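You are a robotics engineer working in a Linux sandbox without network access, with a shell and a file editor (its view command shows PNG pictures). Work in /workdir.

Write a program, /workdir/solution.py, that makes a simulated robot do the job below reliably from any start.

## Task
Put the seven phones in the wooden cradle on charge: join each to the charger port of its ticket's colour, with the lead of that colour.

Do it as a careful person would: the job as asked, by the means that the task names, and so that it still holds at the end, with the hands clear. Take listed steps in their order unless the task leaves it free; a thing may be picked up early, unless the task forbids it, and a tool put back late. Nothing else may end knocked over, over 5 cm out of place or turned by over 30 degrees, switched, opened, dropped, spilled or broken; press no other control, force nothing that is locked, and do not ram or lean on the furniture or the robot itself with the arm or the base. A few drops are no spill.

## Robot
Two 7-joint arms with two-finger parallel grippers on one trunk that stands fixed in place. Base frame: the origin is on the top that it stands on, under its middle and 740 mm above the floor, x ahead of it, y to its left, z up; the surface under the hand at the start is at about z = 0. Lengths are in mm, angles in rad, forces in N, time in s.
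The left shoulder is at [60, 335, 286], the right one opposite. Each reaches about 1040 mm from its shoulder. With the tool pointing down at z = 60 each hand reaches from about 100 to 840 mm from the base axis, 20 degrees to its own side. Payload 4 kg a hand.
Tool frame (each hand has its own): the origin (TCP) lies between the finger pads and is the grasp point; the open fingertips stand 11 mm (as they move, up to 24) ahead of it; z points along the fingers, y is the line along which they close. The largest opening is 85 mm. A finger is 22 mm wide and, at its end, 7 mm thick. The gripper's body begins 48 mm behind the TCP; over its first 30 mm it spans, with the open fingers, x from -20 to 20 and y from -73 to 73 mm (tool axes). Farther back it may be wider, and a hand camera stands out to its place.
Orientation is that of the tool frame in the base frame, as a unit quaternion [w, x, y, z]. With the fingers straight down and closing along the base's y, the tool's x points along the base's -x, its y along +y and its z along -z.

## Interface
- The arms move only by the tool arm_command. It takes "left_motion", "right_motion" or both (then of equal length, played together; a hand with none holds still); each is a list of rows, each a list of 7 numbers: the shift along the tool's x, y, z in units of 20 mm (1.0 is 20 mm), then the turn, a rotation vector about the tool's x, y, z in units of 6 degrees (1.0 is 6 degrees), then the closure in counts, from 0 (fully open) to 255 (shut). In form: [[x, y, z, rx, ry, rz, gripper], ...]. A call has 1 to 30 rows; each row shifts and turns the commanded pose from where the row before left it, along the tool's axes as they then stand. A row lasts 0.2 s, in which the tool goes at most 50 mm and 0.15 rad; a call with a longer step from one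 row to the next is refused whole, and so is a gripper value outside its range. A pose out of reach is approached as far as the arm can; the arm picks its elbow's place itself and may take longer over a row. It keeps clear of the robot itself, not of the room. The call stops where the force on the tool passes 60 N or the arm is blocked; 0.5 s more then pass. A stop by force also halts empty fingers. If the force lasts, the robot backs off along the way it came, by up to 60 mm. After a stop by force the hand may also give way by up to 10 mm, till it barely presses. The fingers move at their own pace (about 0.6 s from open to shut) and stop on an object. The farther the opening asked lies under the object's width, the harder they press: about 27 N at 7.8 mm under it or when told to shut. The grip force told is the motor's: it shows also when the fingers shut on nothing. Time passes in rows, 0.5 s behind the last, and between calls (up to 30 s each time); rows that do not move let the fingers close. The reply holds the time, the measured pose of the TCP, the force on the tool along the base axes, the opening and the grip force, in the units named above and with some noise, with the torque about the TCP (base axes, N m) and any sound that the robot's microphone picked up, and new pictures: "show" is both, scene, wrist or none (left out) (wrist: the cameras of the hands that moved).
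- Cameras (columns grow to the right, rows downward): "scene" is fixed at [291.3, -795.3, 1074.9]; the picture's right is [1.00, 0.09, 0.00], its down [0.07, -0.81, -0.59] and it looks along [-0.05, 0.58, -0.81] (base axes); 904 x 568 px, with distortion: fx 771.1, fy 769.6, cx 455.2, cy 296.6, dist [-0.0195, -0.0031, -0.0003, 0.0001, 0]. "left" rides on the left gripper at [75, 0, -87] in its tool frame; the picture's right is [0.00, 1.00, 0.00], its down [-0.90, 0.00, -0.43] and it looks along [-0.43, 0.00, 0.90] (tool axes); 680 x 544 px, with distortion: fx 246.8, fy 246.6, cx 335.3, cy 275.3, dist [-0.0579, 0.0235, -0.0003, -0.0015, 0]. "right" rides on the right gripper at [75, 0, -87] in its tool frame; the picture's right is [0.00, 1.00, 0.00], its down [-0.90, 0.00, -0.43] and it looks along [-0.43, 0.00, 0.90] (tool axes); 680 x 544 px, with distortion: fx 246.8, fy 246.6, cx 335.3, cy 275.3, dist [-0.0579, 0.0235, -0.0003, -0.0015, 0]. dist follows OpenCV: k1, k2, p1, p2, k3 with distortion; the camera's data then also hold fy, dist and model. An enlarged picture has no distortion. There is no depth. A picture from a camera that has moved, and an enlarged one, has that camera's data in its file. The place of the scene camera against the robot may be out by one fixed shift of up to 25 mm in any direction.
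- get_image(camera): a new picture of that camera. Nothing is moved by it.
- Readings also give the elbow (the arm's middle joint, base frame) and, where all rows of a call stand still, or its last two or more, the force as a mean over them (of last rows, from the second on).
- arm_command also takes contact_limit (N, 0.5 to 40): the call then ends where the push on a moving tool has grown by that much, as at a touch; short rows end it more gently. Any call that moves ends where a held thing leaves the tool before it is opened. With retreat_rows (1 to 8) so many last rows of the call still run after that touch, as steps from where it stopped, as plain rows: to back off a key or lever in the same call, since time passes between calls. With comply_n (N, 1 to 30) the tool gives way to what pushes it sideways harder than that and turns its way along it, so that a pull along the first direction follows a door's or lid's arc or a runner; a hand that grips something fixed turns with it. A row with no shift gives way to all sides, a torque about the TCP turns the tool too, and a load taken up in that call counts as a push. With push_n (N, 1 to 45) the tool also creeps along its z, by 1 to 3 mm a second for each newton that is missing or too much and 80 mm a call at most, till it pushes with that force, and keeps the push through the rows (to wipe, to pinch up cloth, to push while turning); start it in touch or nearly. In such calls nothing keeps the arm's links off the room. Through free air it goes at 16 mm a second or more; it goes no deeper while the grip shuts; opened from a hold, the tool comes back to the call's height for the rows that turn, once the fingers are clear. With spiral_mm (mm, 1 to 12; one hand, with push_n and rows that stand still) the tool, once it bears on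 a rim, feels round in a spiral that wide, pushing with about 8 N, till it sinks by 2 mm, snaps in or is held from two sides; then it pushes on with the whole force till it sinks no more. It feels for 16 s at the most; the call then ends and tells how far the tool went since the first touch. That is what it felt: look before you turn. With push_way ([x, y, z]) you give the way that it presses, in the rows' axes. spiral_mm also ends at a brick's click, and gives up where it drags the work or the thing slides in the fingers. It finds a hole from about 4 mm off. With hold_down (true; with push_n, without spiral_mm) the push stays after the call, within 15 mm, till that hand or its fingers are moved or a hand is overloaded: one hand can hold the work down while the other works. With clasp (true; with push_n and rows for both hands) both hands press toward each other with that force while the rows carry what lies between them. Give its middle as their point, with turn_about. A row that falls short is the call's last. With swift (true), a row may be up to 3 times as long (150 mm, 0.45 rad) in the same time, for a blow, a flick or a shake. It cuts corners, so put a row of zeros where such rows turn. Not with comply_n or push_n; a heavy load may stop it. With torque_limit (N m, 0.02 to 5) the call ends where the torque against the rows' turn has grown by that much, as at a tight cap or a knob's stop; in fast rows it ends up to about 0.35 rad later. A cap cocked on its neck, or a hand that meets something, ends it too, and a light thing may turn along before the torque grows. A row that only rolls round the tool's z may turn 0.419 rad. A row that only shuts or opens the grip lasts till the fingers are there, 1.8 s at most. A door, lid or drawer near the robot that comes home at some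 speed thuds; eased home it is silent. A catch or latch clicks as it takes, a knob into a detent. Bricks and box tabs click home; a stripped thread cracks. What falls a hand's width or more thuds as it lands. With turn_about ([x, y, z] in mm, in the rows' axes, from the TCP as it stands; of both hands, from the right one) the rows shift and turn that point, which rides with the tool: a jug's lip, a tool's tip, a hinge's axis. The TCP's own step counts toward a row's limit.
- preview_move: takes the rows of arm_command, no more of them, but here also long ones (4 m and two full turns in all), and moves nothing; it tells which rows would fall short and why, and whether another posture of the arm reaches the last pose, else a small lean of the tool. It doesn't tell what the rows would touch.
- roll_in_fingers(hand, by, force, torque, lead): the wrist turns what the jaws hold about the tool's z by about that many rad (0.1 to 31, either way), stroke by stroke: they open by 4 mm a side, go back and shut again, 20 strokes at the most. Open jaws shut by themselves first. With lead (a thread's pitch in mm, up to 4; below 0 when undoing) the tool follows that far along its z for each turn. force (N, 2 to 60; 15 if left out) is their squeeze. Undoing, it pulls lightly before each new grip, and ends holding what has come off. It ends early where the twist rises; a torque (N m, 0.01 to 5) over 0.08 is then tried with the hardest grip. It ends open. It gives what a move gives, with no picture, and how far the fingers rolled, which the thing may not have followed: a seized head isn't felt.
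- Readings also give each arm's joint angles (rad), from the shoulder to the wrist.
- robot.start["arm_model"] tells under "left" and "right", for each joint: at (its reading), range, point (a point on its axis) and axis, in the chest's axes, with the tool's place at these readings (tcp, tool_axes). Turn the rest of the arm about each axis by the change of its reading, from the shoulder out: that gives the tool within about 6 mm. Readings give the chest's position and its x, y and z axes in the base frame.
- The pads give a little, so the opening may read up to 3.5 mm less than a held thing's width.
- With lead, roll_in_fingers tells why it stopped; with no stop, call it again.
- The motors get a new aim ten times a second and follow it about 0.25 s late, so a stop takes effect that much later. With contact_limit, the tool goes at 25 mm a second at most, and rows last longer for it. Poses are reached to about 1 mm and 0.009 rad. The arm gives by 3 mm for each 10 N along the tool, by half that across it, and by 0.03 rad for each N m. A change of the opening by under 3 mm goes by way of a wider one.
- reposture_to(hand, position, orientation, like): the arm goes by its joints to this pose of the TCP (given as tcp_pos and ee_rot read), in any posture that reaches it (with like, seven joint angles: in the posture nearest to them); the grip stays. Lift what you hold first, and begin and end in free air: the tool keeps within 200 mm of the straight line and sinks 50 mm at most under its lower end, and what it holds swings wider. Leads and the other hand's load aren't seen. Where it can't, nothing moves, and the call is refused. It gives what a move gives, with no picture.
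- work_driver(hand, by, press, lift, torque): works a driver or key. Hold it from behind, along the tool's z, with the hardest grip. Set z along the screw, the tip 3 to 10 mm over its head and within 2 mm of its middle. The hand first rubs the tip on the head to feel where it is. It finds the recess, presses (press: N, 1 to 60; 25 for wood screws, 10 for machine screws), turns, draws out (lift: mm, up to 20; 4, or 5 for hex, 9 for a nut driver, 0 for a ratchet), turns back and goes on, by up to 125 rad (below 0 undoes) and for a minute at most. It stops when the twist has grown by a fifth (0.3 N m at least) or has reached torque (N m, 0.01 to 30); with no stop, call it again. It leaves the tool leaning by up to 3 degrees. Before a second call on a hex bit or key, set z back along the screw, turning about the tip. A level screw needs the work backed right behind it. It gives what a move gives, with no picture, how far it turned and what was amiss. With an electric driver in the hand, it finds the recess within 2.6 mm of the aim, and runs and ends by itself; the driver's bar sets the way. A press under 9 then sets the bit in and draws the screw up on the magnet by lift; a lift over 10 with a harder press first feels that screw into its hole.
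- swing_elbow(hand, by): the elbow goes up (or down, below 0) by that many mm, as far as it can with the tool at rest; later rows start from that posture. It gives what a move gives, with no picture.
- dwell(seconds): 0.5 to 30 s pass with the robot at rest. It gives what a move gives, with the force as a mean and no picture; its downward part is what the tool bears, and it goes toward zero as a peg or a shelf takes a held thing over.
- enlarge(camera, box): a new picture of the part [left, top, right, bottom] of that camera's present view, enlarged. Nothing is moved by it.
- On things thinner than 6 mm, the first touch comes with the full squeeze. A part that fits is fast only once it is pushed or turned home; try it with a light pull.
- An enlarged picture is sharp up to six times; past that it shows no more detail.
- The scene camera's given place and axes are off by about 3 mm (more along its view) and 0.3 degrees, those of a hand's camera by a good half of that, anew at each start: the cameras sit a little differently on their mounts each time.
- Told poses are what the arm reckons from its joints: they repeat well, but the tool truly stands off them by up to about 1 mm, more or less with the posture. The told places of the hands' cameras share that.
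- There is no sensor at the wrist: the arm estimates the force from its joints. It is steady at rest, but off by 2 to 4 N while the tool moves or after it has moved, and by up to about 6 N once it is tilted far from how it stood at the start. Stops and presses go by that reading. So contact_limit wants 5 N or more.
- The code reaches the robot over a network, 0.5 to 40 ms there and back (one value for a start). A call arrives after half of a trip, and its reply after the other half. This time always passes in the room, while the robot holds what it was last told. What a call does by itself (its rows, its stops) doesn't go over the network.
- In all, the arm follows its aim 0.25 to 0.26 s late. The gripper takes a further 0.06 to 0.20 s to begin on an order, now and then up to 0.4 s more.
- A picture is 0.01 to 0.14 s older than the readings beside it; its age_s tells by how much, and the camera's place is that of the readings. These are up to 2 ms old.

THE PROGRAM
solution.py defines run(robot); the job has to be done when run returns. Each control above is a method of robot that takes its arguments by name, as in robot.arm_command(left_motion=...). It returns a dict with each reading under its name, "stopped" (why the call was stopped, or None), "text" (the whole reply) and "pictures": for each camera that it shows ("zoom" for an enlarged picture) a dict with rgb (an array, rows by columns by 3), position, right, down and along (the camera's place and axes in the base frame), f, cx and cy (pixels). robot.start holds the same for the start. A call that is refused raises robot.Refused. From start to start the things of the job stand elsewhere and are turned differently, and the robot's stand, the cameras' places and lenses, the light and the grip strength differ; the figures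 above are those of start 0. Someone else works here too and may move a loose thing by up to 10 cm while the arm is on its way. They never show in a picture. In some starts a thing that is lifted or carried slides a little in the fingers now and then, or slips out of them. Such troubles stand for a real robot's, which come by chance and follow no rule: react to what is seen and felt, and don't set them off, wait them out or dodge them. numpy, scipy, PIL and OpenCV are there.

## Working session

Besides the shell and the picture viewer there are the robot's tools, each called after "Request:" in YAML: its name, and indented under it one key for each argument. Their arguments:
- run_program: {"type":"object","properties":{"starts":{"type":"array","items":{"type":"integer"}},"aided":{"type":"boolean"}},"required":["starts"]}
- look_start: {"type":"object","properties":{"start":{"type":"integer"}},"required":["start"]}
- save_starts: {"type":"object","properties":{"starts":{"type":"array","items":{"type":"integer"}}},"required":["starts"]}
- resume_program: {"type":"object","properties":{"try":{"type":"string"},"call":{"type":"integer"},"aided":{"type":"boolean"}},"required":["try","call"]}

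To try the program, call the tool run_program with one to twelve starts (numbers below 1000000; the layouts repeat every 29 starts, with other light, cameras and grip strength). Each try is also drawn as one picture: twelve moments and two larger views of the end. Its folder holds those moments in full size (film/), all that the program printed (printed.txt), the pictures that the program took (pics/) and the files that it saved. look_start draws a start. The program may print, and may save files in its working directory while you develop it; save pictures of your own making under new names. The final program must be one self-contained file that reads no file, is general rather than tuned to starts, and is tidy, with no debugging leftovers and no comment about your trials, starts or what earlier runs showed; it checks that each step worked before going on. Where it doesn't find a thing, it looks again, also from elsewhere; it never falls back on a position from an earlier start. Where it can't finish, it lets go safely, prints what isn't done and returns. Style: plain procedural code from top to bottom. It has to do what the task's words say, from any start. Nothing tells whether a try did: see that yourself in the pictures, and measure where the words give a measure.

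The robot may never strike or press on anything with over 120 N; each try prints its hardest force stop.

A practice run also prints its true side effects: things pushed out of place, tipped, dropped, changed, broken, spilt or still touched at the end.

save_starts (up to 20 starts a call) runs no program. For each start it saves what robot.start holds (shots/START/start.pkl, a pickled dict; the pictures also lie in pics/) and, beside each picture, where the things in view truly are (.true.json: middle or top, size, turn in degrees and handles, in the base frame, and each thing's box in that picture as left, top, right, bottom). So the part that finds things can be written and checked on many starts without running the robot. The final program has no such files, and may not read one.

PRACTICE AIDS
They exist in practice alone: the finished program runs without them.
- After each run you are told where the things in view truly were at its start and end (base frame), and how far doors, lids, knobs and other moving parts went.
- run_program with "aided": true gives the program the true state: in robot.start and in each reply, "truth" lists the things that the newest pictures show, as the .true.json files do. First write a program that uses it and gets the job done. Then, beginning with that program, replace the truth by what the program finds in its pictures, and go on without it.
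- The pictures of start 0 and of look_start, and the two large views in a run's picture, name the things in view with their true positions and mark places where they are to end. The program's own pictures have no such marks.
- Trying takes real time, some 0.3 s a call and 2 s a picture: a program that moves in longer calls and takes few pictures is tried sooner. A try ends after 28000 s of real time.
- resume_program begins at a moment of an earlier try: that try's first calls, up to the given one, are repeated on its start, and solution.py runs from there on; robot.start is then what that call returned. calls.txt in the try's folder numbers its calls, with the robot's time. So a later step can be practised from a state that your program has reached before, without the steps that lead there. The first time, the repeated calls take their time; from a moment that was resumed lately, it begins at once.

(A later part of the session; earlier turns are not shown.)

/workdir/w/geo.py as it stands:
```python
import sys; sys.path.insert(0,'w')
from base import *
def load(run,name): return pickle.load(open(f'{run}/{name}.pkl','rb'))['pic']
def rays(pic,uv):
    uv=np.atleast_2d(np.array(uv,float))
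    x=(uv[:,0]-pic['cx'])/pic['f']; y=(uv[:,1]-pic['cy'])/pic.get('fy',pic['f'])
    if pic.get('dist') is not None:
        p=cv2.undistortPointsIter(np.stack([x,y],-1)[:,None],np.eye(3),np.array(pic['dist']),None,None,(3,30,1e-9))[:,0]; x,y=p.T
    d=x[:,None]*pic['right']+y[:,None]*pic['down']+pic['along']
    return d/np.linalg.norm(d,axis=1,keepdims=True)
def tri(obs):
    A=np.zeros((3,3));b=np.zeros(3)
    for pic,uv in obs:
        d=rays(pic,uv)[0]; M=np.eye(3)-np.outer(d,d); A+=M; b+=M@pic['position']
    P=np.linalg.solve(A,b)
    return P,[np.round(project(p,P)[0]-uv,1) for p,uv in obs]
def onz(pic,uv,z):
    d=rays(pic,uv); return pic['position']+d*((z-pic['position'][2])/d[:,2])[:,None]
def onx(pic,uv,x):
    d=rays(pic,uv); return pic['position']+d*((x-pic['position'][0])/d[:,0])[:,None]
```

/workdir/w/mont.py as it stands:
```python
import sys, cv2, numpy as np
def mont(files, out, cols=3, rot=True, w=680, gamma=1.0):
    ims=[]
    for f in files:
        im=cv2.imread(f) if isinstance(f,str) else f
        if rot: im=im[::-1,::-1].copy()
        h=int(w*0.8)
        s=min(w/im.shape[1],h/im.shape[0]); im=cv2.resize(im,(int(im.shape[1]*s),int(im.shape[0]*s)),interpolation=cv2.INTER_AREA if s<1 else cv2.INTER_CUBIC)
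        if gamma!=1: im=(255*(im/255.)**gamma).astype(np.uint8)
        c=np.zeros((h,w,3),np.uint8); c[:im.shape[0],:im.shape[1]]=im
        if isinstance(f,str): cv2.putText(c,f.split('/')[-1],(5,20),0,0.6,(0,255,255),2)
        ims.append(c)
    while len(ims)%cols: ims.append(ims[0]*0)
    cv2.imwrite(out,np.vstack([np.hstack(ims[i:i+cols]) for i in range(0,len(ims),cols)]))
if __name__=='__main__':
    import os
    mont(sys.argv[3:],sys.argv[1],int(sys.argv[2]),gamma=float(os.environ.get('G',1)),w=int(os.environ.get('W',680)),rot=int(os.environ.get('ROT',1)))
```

```bash
cd /workdir && cat src/40_survey.py src/45_bench.py
```

```text
# ---------------------------------------------------------------- the cameras and the ports

def finger_outline(width):
    """Edges of the finger pads on the camera's side, in the tool's frame."""
    strokes = []
    for s in (-1, 1):
        inner, outer = s * (width / 2 + 1.5), s * (width / 2 + 6.5)
        strokes += [((11, inner, -11), (11, inner, 18), -s * Y), ((11, outer, -11), (11, outer, 9), s * Y)]
        strokes += 3 * [((11, inner + 0.7 * s, -13.2), (11, outer - 0.7 * s, -13.2), -Z),
                        ((11, outer + 0.7 * s, 11.4), (11, outer + 3.7 * s, 11.4), -Z)]
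    return stroke_outline(strokes, 1.0)


def fit_fingers(pic, position, axes, width):
    """How far the fingers appear off their true place, in the tool's frame, and how well they fit."""
    ray = position - pic["position"]
    starts = []
    for depth in steps_along(ray / np.linalg.norm(ray), 10, 2.5):
        offset, score = best_shift(pic, pic["grey"], finger_outline(width), position + depth, axes,
                                   steps_along(pic["right"], 8, 0.4), steps_along(pic["down"], 10, 0.4))
        starts.append((score, position + depth + offset))
    start = max(starts, key=lambda found: found[0])[1]
    fits = [fit_shape([(pic, pic["grey"])], finger_outline(width + error), start, axes,
                      [5, 5, 5, 1e-4, 1e-4, 1e-4], [1.2, 0.8, 0.5, 0.4]) for error in np.arange(-0.4, 0.41, 0.1)]
    centre, _, share = max(fits, key=lambda fit: fit[2])
    return (centre - position) @ axes, share


def calibrate_camera(hand):
    """Takes the camera's colour cast from the bench and the error of its place from the fingers."""
    set_opening(hand, 18.5)
    for x, y, least in ((250, 200, 0.7), (220, 150, 0.6), (280, 250, 0.5)):
        travel(hand, np.array([x, hand.side * y, 130.0]), tool_axes(), rest=3)
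        pic = look_at(hand, hand.position + hand.axes @ (11, 0, 3), 68)
        bench = bench_colour(pic["rgb"])
        if bench is not None:
            hand.balance = (bench[2] / bench[0] / BENCH_BLUENESS) ** np.array([0.5, 0, -0.5])
        error, share = fit_fingers(pic, hand.position, hand.axes, hand.width)
        if share > least:
            hand.camera_error = hand.camera_error + error
            set_opening(hand, 85)
            return
    raise Setback(f"the {hand.name} camera does not show its fingers clearly")


def colour_marks(pic, row):
    """Hues (None for white) and places of the patches that have the size of a row's marks at their height."""
    points = grid(row.top * Z, X, Y, np.arange(200, 680.0), np.arange(-500, 500.0))
    labels, hues, saturation, grey = (sample(pic[name], project(pic, points), smooth=False)
                                      for name in ("labels", "hue", "saturation", "grey"))
    masks = {colour: labels == number_of(colour) for colour in COLOURS}
    masks["pale"] = (saturation > 0.17) & (grey > 0.65)
    marks = []
    for colour, mask in masks.items():
        mask = cv2.morphologyEx(np.uint8(mask), cv2.MORPH_OPEN, np.ones((9, 9), np.uint8))
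        count, parts, stats, middles = cv2.connectedComponentsWithStats(mask)
        for part in range(1, count):
            (_, _, across, deep, area), (j, i) = stats[part], middles[part].round().astype(int)
            if row.area[0] < area < row.area[1] and area > 0.6 * across * deep and across > 0.5 * row.pitch:
                hue = None if colour == "white" else np.median((hues[parts == part] + 40) % 360 - 40)
                marks.append((hue, points[i, j]))
    return marks


def line_up(marks, pitch):
    """Finds the marks that form an even row; returns its middle, its yaw and each colour's offset, or None."""
    places, best = np.array([place for _, place in marks]), [[]]
    coloured = np.array([hue is not None for hue, _ in marks])
    for start, end in itertools.permutations(places, 2):
        if end[1] - start[1] > 5 * pitch and abs(np.linalg.norm(end - start) - 6 * pitch) < 0.2 * pitch:
            slots = [np.flatnonzero(coloured & (np.linalg.norm(places - slot, axis=1) < 0.2 * pitch))
                     for slot in np.linspace(start, end, 7)]
            best = max(best, slots, key=lambda found: sum(len(members) > 0 for members in found))
    filled = [slot for slot, members in enumerate(best) if len(members)]
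    if len(filled) != len(COLOURS) - 1:
        return None
    hues = np.array([np.median([marks[member][0] for member in best[slot]]) for slot in filled])
    errors = hues[:, None] - [middle for middle, _, _ in HUES.values()]
    chosen, colours = linear_sum_assignment(errors ** 2)
    if np.abs(errors[chosen, colours]).max() > 35:
        return None
    slots = {list(HUES)[colour]: slot - 3 for slot, colour in zip(filled, colours)}
    stride, middle = np.polyfit(list(slots.values()), [np.median(places[best[slot]], 0) for slot in filled], 1)
    slots["white"] = -sum(slots.values())
    return middle, np.arctan2(-stride[0], stride[1]), {colour: pitch * slot for colour, slot in slots.items()}


def frame_outline(size, offsets=(0,)):
    """Outline of the light frames round ports that stand side by side."""
    y, z = np.array(size) / 2
    strokes = []
    for offset, s in itertools.product(offsets, (-1, 1)):
        strokes += [((0, offset - y + 1, s * z), (0, offset + y - 1, s * z), Z),
                    ((0, offset + s * y, 1.2 - z), (0, offset + s * y, z - 1.2), Y)]
        strokes += strokes[-1:]
    return stroke_outline(strokes, 0.5 * len(offsets) ** 0.5)


def fit_row(pics, row, centre, axes):
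    """Refines a row of ports by its frames; returns its centre, its axes and how well it fits."""
    def outline(pic, c, a):
        offsets = row.pitch * np.arange(-3, 4)
        columns = project(pic, c + offsets[:, None] * a[:, 1])[:, 0]
        return frame_outline(row.frame, offsets[np.abs(columns / pic["grey"].shape[1] - 0.5) < 0.48])(pic, c, a)

    starts = [best_shift(pic, pic["grey"], outline, centre, axes, steps_along(axes[:, 0], 16, 0.5),
                         steps_along(axes[:, 1], 7, 0.5), line=True)[0] for pic in pics]
    return fit_shape([(pic, pic["grey"]) for pic in pics], outline, centre + np.mean(starts, 0), axes,
                     [3, 3, 2, 0.004, 1e-4, 0.02], [2.5, 1.8, 1.2, 1.0, 1.0], line=True)


def find_rows(hands):
    """Looks for the charger's labels and the phones' tickets, from new places until both rows are seen."""
    marks, rows = {kind: [] for kind in ROWS}, {}
    for x, y, z, pitch in ((420, 140, 220, 0.1), (480, 170, 230, 0.0), (300, 200, 170, 0.45), (400, 100, 280, 0.2)):
        for hand in hands:
            travel(hand, np.array([x, hand.side * y, z], float), tool_axes(pitch=pitch), rest=2)
            pic = look(hand)
            for kind, row in ROWS.items():
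                marks[kind] += colour_marks(pic, row)
        rows = {kind: line_up(marks[kind], row.pitch) for kind, row in ROWS.items()}
        if all(rows.values()):
            return rows
    raise Setback("the charger's labels or the phones' tickets were not found")


def find_ports(hands):
    """Returns the centre and the axes of the port for each (colour, kind of plug)."""
    ports = {}
    for kind, (middle, yaw, offsets) in find_rows(hands).items():
        row, axes = ROWS[kind], attitude(yaw)
        centre = at_height(middle - row.behind * axes[:, 0], row.height)
        for back in (40, 70, 20):
            pics = []
            for hand in hands:
                spot = centre + hand.side * 1.8 * row.pitch * axes[:, 1]
                travel(hand, at_height(spot - back * X + hand.side * 30 * Y, 130), tool_axes(pitch=0.3), rest=2)
                pics.append(look_at(hand, spot, 3.4 * row.pitch))
            found, found_axes, share = fit_row(pics, row, centre, axes)
            if share > 0.3:
                break
        else:
            raise Setback(f"the ports for the {kind} plugs were not found")
        for colour, offset in offsets.items():
            ports[colour, kind] = SimpleNamespace(centre=at_height(found + offset * found_axes[:, 1], row.height),
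                                                  axes=attitude(angles_of(found_axes)[0]))
    return ports


# ---------------------------------------------------------------- the bench round the charger

def on_bench(job, ahead, left, height=0.0):
    return at_height(job.charger.centre + job.charger.axes @ (ahead, left, 0), height)


def from_charger(job, points):
    """How far points lie ahead of the charger's face and left of its middle, and their height."""
    return (points - at_height(job.charger.centre, 0)) @ job.charger.axes


def in_furniture(job, points, margin=2.0):
    ahead, left, height = np.moveaxis(from_charger(job, points), -1, 0)
    boxes = [(ahead > near - margin) & (np.abs(left) < half + margin) & (height < top + margin)
             for near, half, top in FURNITURE]
    return np.any([*boxes, ahead > ROOM[0], left > ROOM[1]], 0)


def hand_for(job, *places):
    """The hand that has the shorter reach to the farthest of the places."""
    return min(job.hands, key=lambda hand: max(np.linalg.norm(place - hand.shoulder) for place in places))


def rest_hands(job, but=None):
    for hand in job.hands:
        place = np.array([310.0, 330.0, 260.0] if hand.side > 0 else [250.0, -520.0, 260.0])
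        if hand is not but and np.linalg.norm(hand.position - place) > 30:
            travel(hand, place, tool_axes(yaw=hand.side * 1.3))


def use_hand(job, hand):
    """Gets the other hand out of this one's way, and this one's elbow up."""
    rest_hands(job, but=hand)
    if abs(hand.joints[2]) > 0.75:
        take_home_posture(hand)


def tool_yaw(job, hand, spot, heading):
    """A yaw at which the fingers close across a heading, without the elbow swinging out to the wall."""
    room = (ROOM[1] - 35 - hand.side * from_charger(job, spot)[1]) / 300
    least = max(0.35 - np.arcsin(np.clip(room, -1, 1)), -1.0)
    return hand.side * max(least - 0.3 + (hand.side * heading - least + 0.3) % np.pi, least)


def close_views(job, hand, spot, heading):
    """Three enlarged pictures of a spot; the last is taken with the fingers right above it."""
    axes = attitude(tool_yaw(job, hand, spot, heading))
    pics = []
    set_opening(hand, 85)
    for ahead, sides in ((65, (50, -50)), (0, (0,))):
        corners = [spot + axes @ (ahead + a, side + b, 0) for a in (-45, 45) for b in (-80, 80) for side in sides]
        excess = np.maximum(from_charger(job, np.array(corners))[:, :2].max(0) - ROOM, 0)
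        for side in sides:
            place = spot + axes @ (ahead, hand.side * side, 0) - job.charger.axes[:, :2] @ excess
            place = at_height(place, CLEAR_HEIGHT + max(spot[2] - 20, 0))
            travel(hand, *leaning(hand, place, axes @ FINGERS_DOWN), rest=1)
            pics.append(look_at(hand, spot, 150))
    return pics


def thin_parts(mask):
    """The parts of a mask with 1 mm cells that can be pieces of a lead."""
    _, parts, stats, _ = cv2.connectedComponentsWithStats(np.uint8(mask))
    keep = stats[:, cv2.CC_STAT_AREA] > 160
    keep[parts[cv2.distanceTransform(np.uint8(mask), cv2.DIST_L2, 5) > 16]] = False
    keep[parts[:, 0]] = False
    return keep[parts] & mask


def map_bench(job):
    """Looks down on the bench; returns level points 1 mm apart, which of them are bare and which show each lead."""
    hand = job.hands[0]
    use_hand(job, hand)
    set_opening(hand, 85)
    points = grid(on_bench(job, 0, 0, 3), X, Y, np.arange(-370, ROOM[0] + 10), np.arange(-390, ROOM[1]))
    labels, distances = [], []
    for ahead, left, yaw in ((40, 400, np.pi / 2), (-150, 150, 0), (-150, -150, 0)):
        spot = on_bench(job, ahead, left)
        travel(hand, *leaning(hand, spot + attitude(yaw) @ (45, 0, 330), tool_axes(yaw)), rest=1)
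        labels.append(labels_at(look_at(hand, spot, 580), points))
        distances.append(np.abs((points - spot) @ attitude(yaw) / (232, 290, 1e3)).max(2))
    labels = np.choose(np.argmin(distances, 0), labels) * ~in_furniture(job, points)
    return SimpleNamespace(points=points, bare=labels == BENCH,
                           leads={colour: thin_parts(labels == number_of(colour)) for colour in COLOURS})


def grown(mask, by):
    return cv2.distanceTransform(np.uint8(~mask), cv2.DIST_L2, 5) <= by


def lies_over(bench, upper, lower):
    """Whether one lead hides a stretch of another."""
    bridge = grown(bench.leads[upper], 3) & grown(bench.leads[lower], 14)
    pieces, joined = (cv2.connectedComponents(np.uint8(mask))[0]
                      for mask in (bench.leads[lower], bench.leads[lower] | bridge))
    return joined < pieces


def topmost(bench, colour, loose):
    """The loose lead that has to be lifted first to free the one of this colour."""
    passed = [colour]
    while uppers := [upper for upper in loose if upper not in passed and lies_over(bench, upper, passed[-1])]:
        passed.append(uppers[0])
    return passed[-1]


def free_strip(job, bench, colour):
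    """How far ahead there is room for a lead to lie crosswise, left of the cradle; None if there is none."""
    ahead, left, _ = np.moveaxis(from_charger(job, bench.points), -1, 0)
    taken = ~(bench.bare | grown(bench.leads[colour], 6)) & (left > 305) & (left < 520)
    taken = cv2.morphologyEx(np.uint8(taken), cv2.MORPH_OPEN, np.ones((2, 2), np.uint8)).sum(1) > 4
    middles = ahead[:, len(left[0]) // 2]
    room = np.array([np.abs(middles[taken] - middle).min(initial=99) for middle in middles])
    room *= [middle < ROOM[0] - 64 and in_reach(job.hands[0], on_bench(job, middle - 36, 470, FINGERTIP))
             for middle in middles]
    return middles[room >= min(room.max(), 50)].max() if room.max() > 32 else None
```

```bash
cd /workdir && cat src/50_plugs.py src/70_insert.py; cat w/dev.py; cat w/end.py
```

```text
# ---------------------------------------------------------------- finding plugs

def body_outline(size):
    """Outline of a plug's rounded body, without the stretch where the cable leaves it."""
    inner = size / 2 - ROUNDING

    def outline(pic, centre, axes):
        eye, strokes = (pic["position"] - centre) @ axes, []
        for k, si, sj in itertools.product(range(3), (-1, 1), (-1, 1)):
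            i, j = (k + 1) % 3, (k + 2) % 3
            if (si * eye[i] > inner[i]) != (sj * eye[j] > inner[j]):
                edge, middle = np.eye(3)[k], np.zeros(3)
                middle[[i, j]] = si * inner[i], sj * inner[j]
                side = np.cross(edge, middle - eye)
                side *= np.sign(side @ middle) / np.linalg.norm(side)
                middle += ROUNDING * side
                strokes.append((middle - (inner[k] - 0.5) * edge, middle + (inner[k] - 0.5) * edge, side))
                strokes += strokes[-1:] * (k == 1)
        points, normals = stroke_outline(strokes, 0.7)(pic, centre, axes)
        pixels = project(pic, centre + points @ axes.T)
        tail = project(pic, centre - (size[0] / 2 + np.arange(1, 12))[:, None] * axes[:, 0])
        free = np.linalg.norm(pixels[:, None] - tail, axis=2).min(1) > 3.1 * pixels_per_mm(pic, centre)
        return points[free], normals[free]
    return outline


def plug_pattern(kind):
    """Points of a plug's middle plane, with weights: above zero where its colour must show, below where not."""
    half_length, half_width = BODY[kind][:2] / 2
    parts = [(np.linspace(-1, 1, 7) * (half_length - 2), np.linspace(-1, 1, 5) * (half_width - 1.5), 0.75),
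             (-half_length - np.arange(2, 19, 2), [0], 0.25),
             (np.linspace(-1, 1, 5) * (half_length - 3), [-half_width - 2.5, half_width + 2.5], -0.35),
             (-half_length - np.array([3.5, 6, 9]), [-6, 6], -0.3),
             (half_length + TIP[kind] + np.array([4, 7]), [-3, 0, 3], -0.1),
             (half_length + np.array([2.5, 5]), [-half_width - 0.5, half_width + 0.5], -0.1)]
    points = [list(itertools.product(xs, ys)) for xs, ys, _ in parts]
    weights = [np.full(len(p), part[2] / len(p)) for p, part in zip(points, parts)]
    return np.concatenate(points), np.concatenate(weights)


def plugs_in_mask(mask, points, colour):
    """Guesses at plugs in a level grid of points 1 mm apart, of which the mask tells those that have the colour."""
    thickness = cv2.distanceTransform(np.uint8(mask), cv2.DIST_L2, 5)
    count, blobs = cv2.connectedComponents(np.uint8(thickness > 4))
    yaws, image, guesses = np.radians(np.arange(-180, 180, 6)), mask.astype(np.float32), []
    turns = np.array([attitude(yaw)[:2, :2] for yaw in yaws])
    for blob in range(1, count):
        middles = np.argwhere(blobs == blob)
        if len(middles) > 900:
            continue
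        for kind in BODY:
            pattern, weights = plug_pattern(kind)
            places = middles[:, None, None] + pattern @ turns.transpose(0, 2, 1)
            scores = sample(image, places[..., ::-1]) @ weights
            for _ in range(2):
                m, t = np.unravel_index(np.argmax(scores), scores.shape)
                guesses.append(SimpleNamespace(colour=colour, kind=kind, centre=points[tuple(middles[m])],
                                               axes=attitude(yaws[t]), score=scores[m, t]))
                scores[np.linalg.norm(middles - middles[m], axis=1) < 9] = 0
    return guesses


def distinct(guesses, least):
    """The best guess at each place, best first."""
    kept = []
    for guess in sorted(guesses, key=lambda g: -g.score):
        apart = [np.any(np.abs((guess.centre - k.centre)[:2] @ k.axes[:2, :2]) > (20, 9)) for k in kept]
        if guess.score > least and all(apart):
            kept.append(guess)
    return kept


def fit_plug(pics, guess):
    """Fits both kinds of body near a guess and returns the plug that fits best."""
    views = [(pic, colour_strength(pic, guess.colour)) for pic in pics]
    fits = []
    for kind, roll in itertools.product(BODY, (0, -1.1, 1.1, np.pi / 2)):
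        centre, axes, share = fit_shape(views, body_outline(BODY[kind]), guess.centre, guess.axes @ attitude(roll=roll),
                                        [3, 3, 4, 0.3, 0.2, 0.15], [3, 2, 1.2, 0.8, 0.6])
        fits.append(SimpleNamespace(colour=guess.colour, kind=kind, centre=centre, axes=axes,
                                    score=share - 0.06 * abs(roll)))
    return max(fits, key=lambda fit: fit.score)


def patch(spot, reach, height):
    steps = np.arange(-reach, reach + 0.1)
    return grid(at_height(spot, height), X, Y, steps, steps)


def plugs_in_views(job, pics, colour, spot):
    """The loose plugs of a colour that close views of a spot show; one that stands on edge may need a margin."""
    for margin in (0, 1.5):
        guesses = []
        for height in (4, 9, 14, 20, 26, 32, 38, 45):
            points = patch(spot, 70, height)
            mask = np.all([labels_at(pic, points) == number_of(colour) for pic in pics], 0)
            guesses += plugs_in_mask(grown(mask, margin) & ~in_furniture(job, points), points, colour)
        plugs = distinct([fit_plug(pics, guess) for guess in distinct(guesses, 0.45)[:3]], 0.22)
        if plugs:
            break
    taken = [job.ports[key].centre - 12 * X for key in job.seated] + [job.ports[colour, "wide"].centre + (12, 0, 17)]
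    return [plug for plug in plugs if all(np.linalg.norm(plug.centre - place) > 14 for place in taken)]


def clutter_in_views(pics, spot):
    """Balls that fill the cables and plugs round a spot: their centres, radii and colour numbers."""
    heights = np.arange(0.5, 90, 1.5)
    steps = np.arange(-66, 66.1, 1.5)
    points = grid(at_height(spot, 0), X, Y, steps, steps)[:, :, None] + heights[:, None] * Z
    radii, numbers, crests = [], [], []
    for pic in pics:
        inside = sum(cv2.distanceTransform(np.uint8(pic["labels"] == n), cv2.DIST_L2, 5) for n in range(1, BENCH))
        pixels, scale = project(pic, points), pixels_per_mm(pic, spot)
        disc = cv2.getStructuringElement(cv2.MORPH_ELLIPSE, (2 * int(1.8 * scale) + 1,) * 2)
        crests.append(sample(cv2.dilate(inside, disc) - inside, pixels) < scale)
        radii.append(sample(inside, pixels) * ((points - pic["position"]) @ pic["along"]) / pic["f"])
        numbers.append(sample(pic["labels"], pixels, smooth=False))
    radius = np.min(radii, 0) * np.all(np.equal(numbers, numbers[0]), 0)
    chosen = (radius > 0.8) & (radius >= maximum_filter1d(radius, 11)) & ((np.sum(crests, 0) > 1) | (heights < 6))
    # Small clusters in the air come of chance overlaps; a cable just above the bench gives way down to it.
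    clusters, _ = label(maximum_filter(chosen, 3))
    chosen &= (np.bincount(clusters[chosen], minlength=clusters.max() + 1)[clusters] > 14) | (heights < 10)
    points[..., 2] = np.where(heights < 6, np.minimum(heights, radius), heights)
    return SimpleNamespace(points=points[chosen], radii=radius[chosen], numbers=numbers[0][chosen])


# ---------------------------------------------------------------- plugging in

def look_at_held(hand):
    """Takes a picture of the held plug and what lies ahead of it, and measures anew how the plug sits."""
    held = hand.held
    pic = look_at(hand, hand.position + hand.axes @ (held.centre - 9 * X), 66)
    centre, axes = hand.position + hand.axes @ held.centre, hand.axes @ held.axes
    image = colour_strength(pic, held.colour)
    level = np.median(sample(image, project(pic, centre + plug_pattern(held.kind)[0][:35] @ axes[:, :2].T)))
    image = np.clip(image / max(float(level), 0.1), 0.5, 0.85)

    def outline(*pose):
        points, normals = body_outline(BODY[held.kind] - 0.45 * Y)(*pose)
        behind_tip = points[:, 0] < BODY[held.kind][0] / 2 - ROUNDING - 0.2
        return points[behind_tip], normals[behind_tip]

    offset, _ = best_shift(pic, image, outline, centre, axes,
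                           steps_along(axes[:, 0], 8, 0.4), steps_along(axes[:, 1], 1.2, 0.4))
    centre, _, share = fit_shape([(pic, image)], outline, centre + offset, axes,
                                 [4, 1, 1e-4, 1e-4, 1e-4, 1e-4], [1.2, 0.8, 0.5])
    if share > 0.2:
        held.centre = (centre - hand.position) @ hand.axes
    return pic


def measure_port(pic, port, kind):
    outline = frame_outline(ROWS[kind].frame)
    offset, _ = best_shift(pic, pic["grey"], outline, port.centre, port.axes,
                           steps_along(port.axes[:, 0], 5, 0.25), steps_along(port.axes[:, 1], 4, 0.25), line=True)
    return fit_shape([(pic, pic["grey"])], outline, port.centre + offset, port.axes,
                     [3, 3, 0.02, 1e-4, 1e-4, 1e-4], [0.8, 0.6, 0.5], line=True)


def pose_before_port(held, mouth, port_axes, gap):
    """Tool pose that holds the plug's tip gap mm in front of a port's mouth."""
    axes = port_axes @ held.axes.T
    centre = mouth - (gap + TIP[held.kind] + BODY[held.kind][0] / 2) * port_axes[:, 0]
    return centre - axes @ held.centre, axes


def way_past_cables(job, hand, port):
    """The sideways offset at which the hand passes up and down before a port, beside a cable that hangs over it."""
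    for colour in COLOURS:
        phone, other = ((job.ports[colour, kind].centre - port.centre) @ port.axes for kind in ("narrow", "wide"))
        if (colour, "narrow") in job.seated and phone[2] > 20 and abs(phone[1]) < 35:
            sides = phone[1] + np.arange(-32, 33.0)
            points = grid(port.centre + phone[2] * Z, *port.axes.T[:2], np.arange(-30, -16), sides)
            seen = (labels_at(look_at(hand, points[0, 32], 150), points) == number_of(colour)).nonzero()[1]
            cable = np.median(sides[seen]) if len(seen) > 8 else phone[1]
            side = -np.sign(cable if abs(cable) > 10 else other[1] + 1)
            return side * max(side * (cable + phone[1]) / 2 + 29, 0) * port.axes[:, 1]
    return np.zeros(3)


def back_off(hand, port, aside):
    """Lets go of a seated plug and leaves it upward, by the way that passes the cables."""
    release(hand)
    above = hand.position + 11 * Z
    move(hand, (above, hand.axes), (above + 1.2 * aside - 10 * port.axes[:, 0], hand.axes), step=12)
    lift_hand(hand)


def push_home(hand, port):
    """Pushes the held plug on from just before its port, feeling round if it meets the rim; tells if it snapped in."""
    ahead = port.axes[:, 0]
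    push = dict(push_n=15, push_way=(ahead @ hand.axes).tolist())
    heard = shift(hand, (TIP[hand.held.kind] + 12.5) * ahead, step=2.5, contact_limit=16)["text"]
    check_hold(hand)
    if "snap" not in heard:
        heard = play(hand, still_rows(hand, 2), spiral_mm=4, **push)["text"]
    if "snap" in heard:
        play(hand, still_rows(hand, 5), **push)
    return "snap" in heard


def plug_in(job, hand):
    """Takes the held plug to its port and pushes it home; tells whether that worked."""
    held = hand.held
    port = job.ports[held.colour, held.kind]
    ahead = port.axes[:, 0]
    position, axes = pose_before_port(held, port.centre, port.axes, 8)
    lift_hand(hand)
    move(hand, (at_height(position, CLEAR_HEIGHT), axes), step=24, rest=1)
    aside = way_past_cables(job, hand, port)
    beside = position - 8 * ahead + aside
    move(hand, (at_height(beside, CLEAR_HEIGHT), axes), (beside, axes), (position, axes), step=24, rest=2)
    for lift in (0.3, 2.5, -2):
        check_hold(hand)
        mouth, _, share = measure_port(look_at_held(hand), port, held.kind)
        if held.centre[0] > 0:
            break
        aim = (mouth if share > 0.3 else port.centre) + lift * Z
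        move(hand, pose_before_port(held, aim, port.axes, 6), step=10, rest=1)
        start = hand.position
        if push_home(hand, port):
            job.seated.add((held.colour, held.kind))
            back_off(hand, port, aside)
            return True
        move(hand, (hand.position - 14 * ahead, hand.axes), (start - 2 * ahead, axes), step=10, rest=1)
    move(hand, (beside, axes), (at_height(beside, CLEAR_HEIGHT), axes), step=24)
    return False


def unplug(job, colour, kind):
    """Pulls a plug out of its port and returns the hand that holds it."""
    port = job.ports[colour, kind]
    hand = hand_for(job, port.centre)
    _, width, height = BODY[kind]
    held = SimpleNamespace(colour=colour, kind=kind, ready=True, width=width,
                           centre=np.array([-5, 0, FINGERTIP - height / 2 - 0.8]), axes=FINGERS_DOWN)
    position, axes = pose_before_port(held, port.centre, port.axes, -TIP[kind])
    use_hand(job, hand)
    set_opening(hand, width + 8)
    travel(hand, at_height(position, CLEAR_HEIGHT), axes, rest=1)
    aside, above = 1.2 * way_past_cables(job, hand, port), position + 12 * Z
    move(hand, (at_height(above + aside, CLEAR_HEIGHT), axes), (above + aside, axes), (above, axes), step=12)
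    job.seated.discard((colour, kind))
    take_grip(job, hand, SimpleNamespace(position=position, axes=axes, opening=width + 8, held=held))
    shift(hand, -25 * port.axes[:, 0], step=5)
    shift(hand, aside, step=12)
    hand.heard_pop = False
    return hand


def seat_gap(pic, port, colour, kind):
    """How far a plug stands out of its port in a picture, how much askew it is, and how well it shows there."""
    outline, image = body_outline(BODY[kind]), colour_strength(pic, colour)
    home = port.centre - BODY[kind][0] / 2 * port.axes[:, 0]
    offset, _ = best_shift(pic, image, outline, home - 4 * port.axes[:, 0], port.axes,
                           steps_along(port.axes[:, 0], 6, 0.4), steps_along(port.axes[:, 1], 2.4, 0.4))
    centre, axes, share = fit_shape([(pic, image)], outline, home - 4 * port.axes[:, 0] + offset, port.axes,
                                    [3, 2, 0.01, 0.01, 0.01, 0.1], [1.2, 0.8, 0.6, 0.6])
    return (home - centre) @ port.axes[:, 0], abs(axes[:, 0] @ port.axes[:, 1]), share


def looks_seated(job, colour, kind):
    """Whether a plug shows straight and all the way in its port, seen from one place or another."""
    port = job.ports[colour, kind]
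    hand = hand_for(job, port.centre)
    use_hand(job, hand)
    set_opening(hand, 85)
    for side in (0, 35, -35):
        travel(hand, *leaning(hand, at_height(port.centre + (25, side, 0), CLEAR_HEIGHT + 10), tool_axes()), rest=1)
        gap, skew, share = seat_gap(look_at(hand, port.centre - 12 * X, 70), port, colour, kind)
        if share > 0.3 and gap < 2 and skew < 0.035:
            return True
    return False


# ================= DEV ONLY =================
from builtins import print as _print
import pickle as _pickle, copy as _copy, time as _time
_D = SimpleNamespace(n=0, clock=0.0, log=open('log.txt', 'w'), rec=open('rec.pkl', 'wb'), depth=0, wall=470, setbacks=0, limit=10, steps=16, truth=None)
np.set_printoptions(precision=2, suppress=True, linewidth=200)
def _lite(v, d=0):
        if 'rgb' in v: return {k: x for k, x in v.items() if not (isinstance(x, np.ndarray) and x.size > 20)}
        if 'pictures' in v: return {k: x for k, x in v.items() if k in ('stopped', 'clock')}
        return {k: _lite(x, d+1) for k, x in v.items()}
    if isinstance(v, SimpleNamespace):
        return SimpleNamespace(**{k: _lite(x, d+1) for k, x in vars(v).items() if k not in ('robot', 'lens', 'bare', 'setbacks') and not (k == 'leads' and hasattr(v, 'bare')) and not (isinstance(x, np.ndarray) and x.size > 30000) and not callable(x)})
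    if isinstance(v, (list, tuple)): return type(v)(_lite(x, d+1) for x in v)
    if callable(v): return None
    return v
def _short(v):
        if 'rgb' in v: return 'pic%s' % v.get('n')
        if 'pictures' in v: return 'reply(%s)' % v['stopped']
        return '{%d}' % len(v)
    if isinstance(v, SimpleNamespace):
        if hasattr(v, 'side'): return v.name
        if hasattr(v, 'hands'): return 'job'
        if hasattr(v, 'bare'): return ''
        out = []
        for k, x in vars(v).items():
            if k == 'axes' and x is not None:
                a = x if x[2, 2] > -0.5 else FINGERS_DOWN @ x
                out.append('ypr' + str(np.degrees(angles_of(a)).round(1)))
            elif k in ('colour', 'kind', 'centre'): out.append(_short(x))
            else: out.append(k + '=' + _short(x))
        return '<' + ' '.join(out) + '>'
    if isinstance(v, (list, tuple)):
        return '[%d]' % len(v) if len(v) > 4 else '(' + ', '.join(_short(x) for x in v) + ')'
    if isinstance(v, np.ndarray): return str(v) if v.size <= 4 else 'A%s' % (v.shape,)
    if isinstance(v, (float, np.floating)): return '%.2f' % v
    return str(v)
def LOG(*a):
    print('#%d t%.0f' % (_D.n, _D.clock), '  ' * _D.depth, *[x if isinstance(x, str) else _short(x) for x in a], file=_D.log, flush=True)
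def _watch(name):
    f = globals().get(name)
    if f is None: return
    def g(*a, **k):
        before, n0 = _copy.deepcopy(_lite(a)), _D.n
        args = ' '.join(_short(x) for x in a if not (isinstance(x, SimpleNamespace) and hasattr(x, 'hands')))
        if name in _OUTER: LOG('>' + name, args)
        if name == 'work_on' and a[0].leads[a[1]].steps >= _D.steps: raise SystemError('too many steps')
        _D.depth += 1
        try: r = f(*a, **k)
        finally: _D.depth -= 1
        if name == 'look_at_held': LOG(name, a[0].held, r)
        elif name == 'map_bench': LOG(name)
        elif name == 'take_grip': LOG('picked w', a[1].width)
        elif name == 'seat_gap': LOG(name, a[2], a[3], r)
        else: LOG(name, '' if name in _OUTER or name in _NOARGS else args, '=', r)
        if name == 'find_ports': _D.wall = r['red', 'wide'].centre[1] + 500
        _pickle.dump((name, n0, _D.n, before, _lite(r)), _D.rec); _D.rec.flush()
        return r
    globals()[name] = g
_OUTER = ('work_on', 'lay_aside', 'start_lead', 'finish_lead', 'lay_out', 'unplug', 'plug_in')
_NOARGS = ('fit_fingers', 'fit_row', 'measure_port', 'plugs_in_views', 'plan_grip', 'find_ports', 'map_bench', 'lead_in_the_way', 'free_strip', 'guesses_on', 'take_grip', 'way_past_cables', 'plug_lies_near')
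for _n in _NOARGS + _OUTER + ('look_at_held', 'seat_gap'): _watch(_n)
def print(*a, **k):
    if 'file' in k: return _print(*a, **k)
    LOG('PRINT', *[str(x) for x in a])
    if a and str(a[0]).startswith('Setback'):
        _D.setbacks += 1
        if _D.setbacks > _D.limit: raise SystemError('too many setbacks')
    else: _print(*a)
_prepared = prepared
def prepared(hand, pic):
    pic.update(n=_D.n, balance=hand.balance, hand=hand.name, tcp=hand.position, tool=hand.axes, width=hand.width)
    _pickle.dump(('pic', _D.n, _D.n, None, _lite(dict(pic, position=pic['position'] - hand.axes @ hand.camera_error))), _D.rec)
    return _prepared(hand, pic)
class _Robot:
    def __init__(self, robot): self.r, self.start, self.Refused = robot, robot.start, robot.Refused
    def __getattr__(self, name):
        def call(**k):
            _D.n += 1
            r = getattr(self.r, name)(**k)
            _D.clock = r.get('clock', _D.clock)
            h = 'left' if 'left_motion' in k else 'right'
            extra = [l for l in r['text'].split('\n') if l.strip() and not l.startswith(('left', 'right', 'chest', 'clock', 'stops so far', 'hardest press'))]
            if name == 'arm_command' and (r['stopped'] or extra or 'contact_limit' in k or 'push_n' in k or np.linalg.norm(r[h + '_force']) > 8):
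                LOG('move', h, np.array(r[h + '_tcp_pos']), 'F', np.array(r[h + '_force']), 'w', r[h + '_grip_width'], ' | '.join(extra).replace('the force on the tool changed by as much as was asked','limit').split('; the commanded')[0][:200])
            if name == 'swing_elbow' or name == 'arm_command' and h == 'left' and r['left_elbow'][1] > _D.wall - 20: LOG('ELBOW', name, 'rel %.0f' % (r['left_elbow'][1] - _D.wall + 500), np.array(r['left_elbow']), np.array(r['left_tcp_pos']), 'j7', r['left_joint angles'][6], extra if name == 'swing_elbow' else '')
            if name == 'arm_command' and r[h + '_elbow'][2] < 330: LOG('LOWELBOW', h, np.array(r[h + '_elbow']), np.array(r[h + '_tcp_pos']))
            return r
        return call
def DEV_SNAP(job):
    job.hands[0].robot.get_image(camera='scene'); LOG('scene')
_run = run
def run(robot):
    t = _time.time()
    try: _run(_Robot(robot)); robot.enlarge(camera='scene', box=[400, 60, 760, 400])
    except SystemError as e: _print(e)
    finally: LOG('END real', _time.time() - t, 'cpu', _time.process_time())
from lib import *
# usage: end.py RUN [starts]  : the last seat picture of each plug, one row of 14 per start (two lines)
runs=sorted(os.path.basename(r) for r in glob.glob(f'/workdir/runs/{sys.argv[1]}_start*') if len(sys.argv)<3 or r.split('start')[1] in sys.argv[2:])
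rows=[]
for run in runs:
    last={}
    for name,n0,n1,a,r in records(run,'seat_gap'): last[a[2],a[3]]=(n1,r)
    if len(last)<14: print(run,'only',len(last)); continue
    print(run,'gaps',' '.join('%.1f'%last[c,k][1][0] for k in BODY for c in COLOURS),'min share %.2f'%min(v[1][-1] for v in last.values()),'max skew %.1f'%max(np.degrees(v[1][1]) for v in last.values()))
    row=[]
    for k in BODY:
        for c in COLOURS:
            im=cv2.imread(picfile(run,last[c,k][0]))[::-1,::-1]; h,w=im.shape[:2]
            im=cv2.resize(im[:,w//4:3*w//4],(126,200),interpolation=cv2.INTER_AREA); im=(255*(im/255.)**0.7).astype(np.uint8)
            row.append(im)
    row=np.hstack(row); cv2.putText(row,run[9:],(2,16),0,0.6,(0,255,255),2); rows.append(row)
cv2.imwrite('/workdir/w/m.png',np.vstack(rows))
```

Request:
resume_program:
  try: "026_start127"
  call: 578

```text
start 127: the program ran to its end; ended at 1036 s after 21 calls; force stops 0; side effects: none; picture: runs/027_start127/film.png
truly, at the start (base frame, mm): blue charging lead middle [253.0, 97.0, 2.0]; blue wide plug middle [348.0, 120.0, 4.0], turned -88.0 degrees; blue narrow plug middle [348.0, 80.0, 4.0], turned -88.0 degrees; yellow charging lead middle [264.0, 275.0, 3.0]; yellow wide plug middle [358.0, 303.0, 4.0], turned -86.0 degrees; yellow narrow plug middle [358.0, 264.0, 4.0], turned -86.0 degrees; red charging lead middle [265.0, 221.0, 3.0]; red wide plug middle [361.0, 215.0, 5.0], turned -106.0 degrees; red narrow plug middle [352.0, 176.0, 4.0], turned -106.0 degrees; white charging lead middle [270.0, -50.0, 2.0]; white wide plug middle [365.0, -27.0, 4.0], turned -89.0 degrees; white narrow plug middle [365.0, -69.0, 4.0], turned -89.0 degrees; green charging lead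 middle [276.0, -73.0, 6.0]; green wide plug middle [366.0, -101.0, 5.0], turned -113.0 degrees; green narrow plug middle [365.0, -53.0, 5.0], turned -71.0 degrees; purple charging lead middle [272.0, 32.0, 2.0]
truly, at the end (base frame, mm): blue charging lead middle [345.0, 208.0, 52.0]; blue wide plug middle [388.0, 130.0, 27.0], turned -90.0 degrees; blue narrow plug middle [458.0, 258.0, 73.0], turned -90.0 degrees; yellow charging lead middle [351.0, 153.0, 29.0]; yellow wide plug middle [388.0, 180.0, 26.0], turned -90.0 degrees; yellow narrow plug middle [458.0, 182.0, 73.0], turned -90.0 degrees; red charging lead middle [342.0, 84.0, 58.0]; red wide plug middle [389.0, 30.0, 26.0], turned -90.0 degrees; red narrow plug middle [458.0, 106.0, 73.0], turned -90.0 degrees; white charging lead middle [345.0, 43.0, 27.0]; white wide plug middle [389.0, 80.0, 26.0], turned -90.0 degrees; white narrow plug middle [458.0, 30.0, 73.0], turned -90.0 degrees; green charging lead middle [595.0, 418.0, 4.0]; green wide plug middle [593.0, 517.0, 4.0], turned 177.0 degrees; green narrow plug middle [672.0, 479.0, 4.0], turned 132.0 degrees; purple charging lead middle [339.0, -91.0, 37.0]
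```

```bash
cd /workdir && ls runs/027_start127 runs/027_start127/pics | tail -30; tail -25 runs/027_start127/calls.txt | cut -c1-200; cat w/v.py; cat w/lib.py | head -60
```

```text
runs/027_start127:
calls.txt
film
film.png
log.txt
pics
printed.txt
rec.pkl
solution.py

runs/027_start127/pics:
636_left.json
636_left.png
637_right.json
637_right.png
641_zoom.json
641_zoom.png
649_zoom.json
649_zoom.png
651_zoom.json
651_zoom.png
653_zoom.json
653_zoom.png
655_zoom.json
655_zoom.png
656_zoom.json
656_zoom.png
575 998.1 s enlarge
576 1000.0 s arm_command
577 1003.3 s arm_command
578 1004.6 s arm_command
579 1004.6 s get_image
580 1004.6 s get_image
581 1005.7 s dwell
582 1006.7 s dwell
583 1007.8 s arm_command
584 1007.8 s enlarge
585 1011.0 s arm_command
586 1014.4 s arm_command
587 1017.1 s arm_command
588 1019.9 s arm_command
589 1022.8 s arm_command
590 1027.1 s arm_command
591 1030.2 s arm_command
592 1030.2 s enlarge
593 1032.2 s arm_command
594 1032.2 s enlarge
595 1033.7 s arm_command
596 1033.7 s enlarge
597 1035.3 s arm_command
598 1035.3 s enlarge
599 1035.5 s enlarge
from lib import *
# usage: v.py cols run:call ...  shows the latest picture at or before that call, with seen plugs and the planned grip
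def show(run,n):
    R=records(run); pics=[r for r in R if r[0]=='pic' and r[1]<=n]
    calls=[int(l.split()[0]) for l in open(f'/workdir/runs/{run}/calls.txt') if 'enlarge' in l or 'get_image' in l]
    k=max(c for c in calls if c<=n); im=cv2.imread(picfile(run,k))
    if not pics or pics[-1][1]!=k: return tag(im[::-1,::-1].copy(),f'{run[4:]} {k}')
    p=pics[-1][4]
    for name,n0,n1,a,r in R:
        if n1==k and name=='plugs_in_views':
            for q in r: draw_plug(im,p,q)
        if n1==k and name=='plan_grip' and r is not None:
            for s in (-1,1):
                c=[r.position+r.axes@(u,s*(r.opening/2+v),FINGERTIP) for u,v in ((-11,0),(11,0),(11,7),(-11,7))]
                cv2.polylines(im,[project(p,np.array(c)).round().astype(np.int32)],True,(0,0,0),2,cv2.LINE_AA)
    return tag(im,f'{run[4:]} {k}')
if __name__=='__main__':
    cols=int(sys.argv[1]); L=[]
    for a in sys.argv[2:]:
        run,ns=a.split(':'); run=os.path.basename(glob.glob('/workdir/runs/'+run.replace('s','_start'))[0])
        L+=[show(run,int(n)) for n in ns.split(',')]
    mont(L,'/workdir/w/m.png',cols,w=min(1800//cols,680),gamma=0.85)
import glob,sys,pickle,json,os
sys.path.insert(0,'/workdir/w')
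for _f in sorted(glob.glob('/workdir/src/*.py')): exec(compile(open(_f).read(),_f,'exec'))
from mont import mont
import geo
np.set_printoptions(precision=2,suppress=True,linewidth=170)
def loadall(run,name): return pickle.load(open(f'{run}/{name}.pkl','rb'))
PAL=np.array([[0,0,0],[0,0,255],[0,140,255],[0,255,255],[0,220,0],[255,60,0],[220,0,160],[255,255,255],[60,70,50]],np.uint8)
def labimg(p): return PAL[p['labels']]
_cal={}
def calpic(run,name,h):
    if (run,h) not in _cal:
        d=loadall(run,'fin_'+h); pic=d['pic']; st=d['state']; add_colours(pic,np.ones(3))
        err,share=fit_fingers(pic,np.array(st[h+'_tcp_pos']),geo.quat_R(st[h+'_ee_rot']),st[h+'_grip_width'])
        b=bench_colour(pic['rgb']); _cal[run,h]=err,BENCH_RGB/BENCH_RGB[1]*b[1]/b
    err,bal=_cal[run,h]
    d=loadall(run,name); p=d['pic']; p['position']=p['position']-geo.quat_R(d['state'][h+'_ee_rot'])@err; add_colours(p,bal)
    return p
def truth_plugs(start):
    out={}
    for f in glob.glob(f'/workdir/shots/{start%29}/pics/*.true.json'):
        for t in json.load(open(f))['things']:
            if t['name'].endswith('plug'):
                c,k,_=t['name'].split(); out[c,k]=t
    return out
def draw_plug(im,pic,p,col=(255,0,255)):
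    pts,n=body_outline(BODY[p.kind])(pic,p.centre,p.axes)
    for u,v in project(pic,p.centre+pts@p.axes.T): cv2.circle(im,(int(round(u*4)),int(round(v*4))),3,col,-1,cv2.LINE_AA,2)
def bgr(p): return p['rgb'][...,::-1].copy()
def records(run,name=None):
    out=[]
    with open(f'/workdir/runs/{run}/rec.pkl','rb') as f:
        while True:
            try: r=pickle.load(f)
            except Exception: break
            if name is None or r[0]==name: out.append(r)
    return out
_pm={}
def picfile(run,n):
    if run not in _pm:
        calls=[int(l.split()[0]) for l in open(f'/workdir/runs/{run}/calls.txt') if 'enlarge' in l or 'get_image' in l]
        fs=sorted([f for f in glob.glob(f'/workdir/runs/{run}/pics/*.png') if not os.path.basename(f).startswith('000_')],key=lambda f:int(os.path.basename(f).split('_')[0]))
        if len(calls)!=len(fs): print('picmap mismatch',len(calls),len(fs))
        _pm[run]=dict(zip(calls[len(calls)-len(fs):],fs))
    return _pm[run][n]
def full(run,p):
    p=dict(p); p['rgb']=cv2.imread(picfile(run,p['n']))[...,::-1].copy()
    add_colours(p,newbal(p['balance'])); return p
BENCH_RGB=np.array([76.0, 111.0, 93.5])
def newbal(b): return b if abs(b[0]*b[2]-1)<1e-5 else (b[0]/b[2]*93.5/76/1.26)**np.array([0.5,0,-0.5])
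def dots(im,px,col=(255,0,255),r=1):
    for u,v in np.reshape(px,(-1,2)): cv2.circle(im,(int(round(u*4)),int(round(v*4))),4*r,col,-1,cv2.LINE_AA,2)
    return im
def tag(im,t):
    im=im[::-1,::-1].copy(); cv2.putText(im,str(t),(5,30),0,0.9,(0,255,255),2); return im[::-1,::-1].copy()
if os.path.exists('/workdir/w/m.png'): os.remove('/workdir/w/m.png')
def rawpic(run,n,bal=None):
    f=picfile(run,n); j=json.load(open(f[:-4]+'.json')); p={k:(np.array(v) if isinstance(v,list) else v) for k,v in j.items()}
    p['rgb']=cv2.imread(f)[...,::-1].copy(); b=bench_colour(p['rgb'])
    add_colours(p,BENCH_RGB/BENCH_RGB[1]*b[1]/b if bal is None else bal); return p
```

View /workdir/runs/027_start127/film.png

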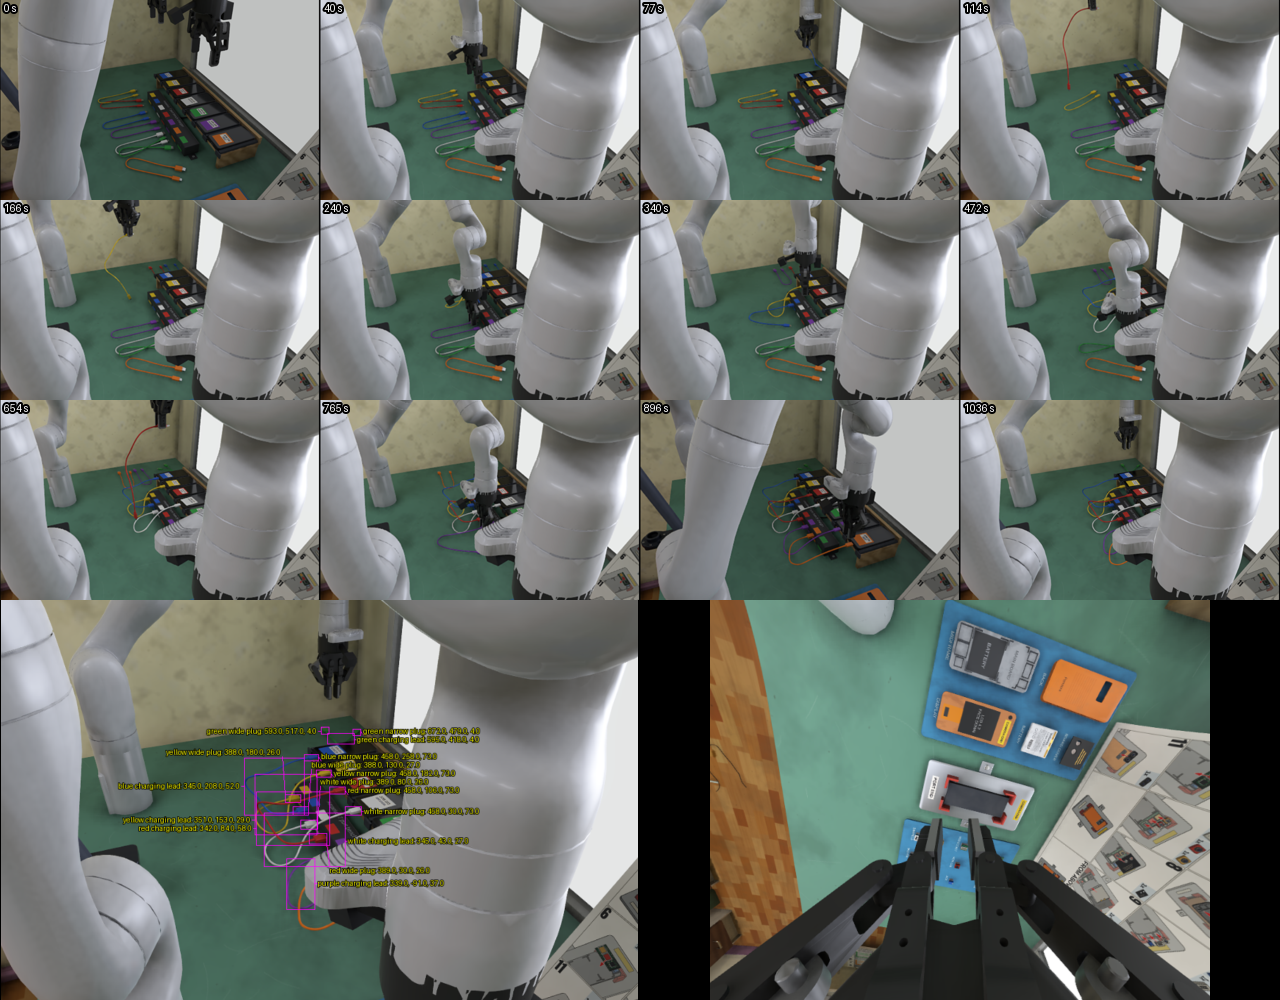

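```bash
cd /workdir && python3 - <<'E'
import sys; sys.path.insert(0,'w')
from lib import *
L=[cv2.imread(f'runs/027_start127/pics/{n}_zoom.png') for n in (641,649,651,653,655)]
mont(L,'/workdir/w/m.png',3,w=560,gamma=0.85)
E
```

```text
(no output)
```

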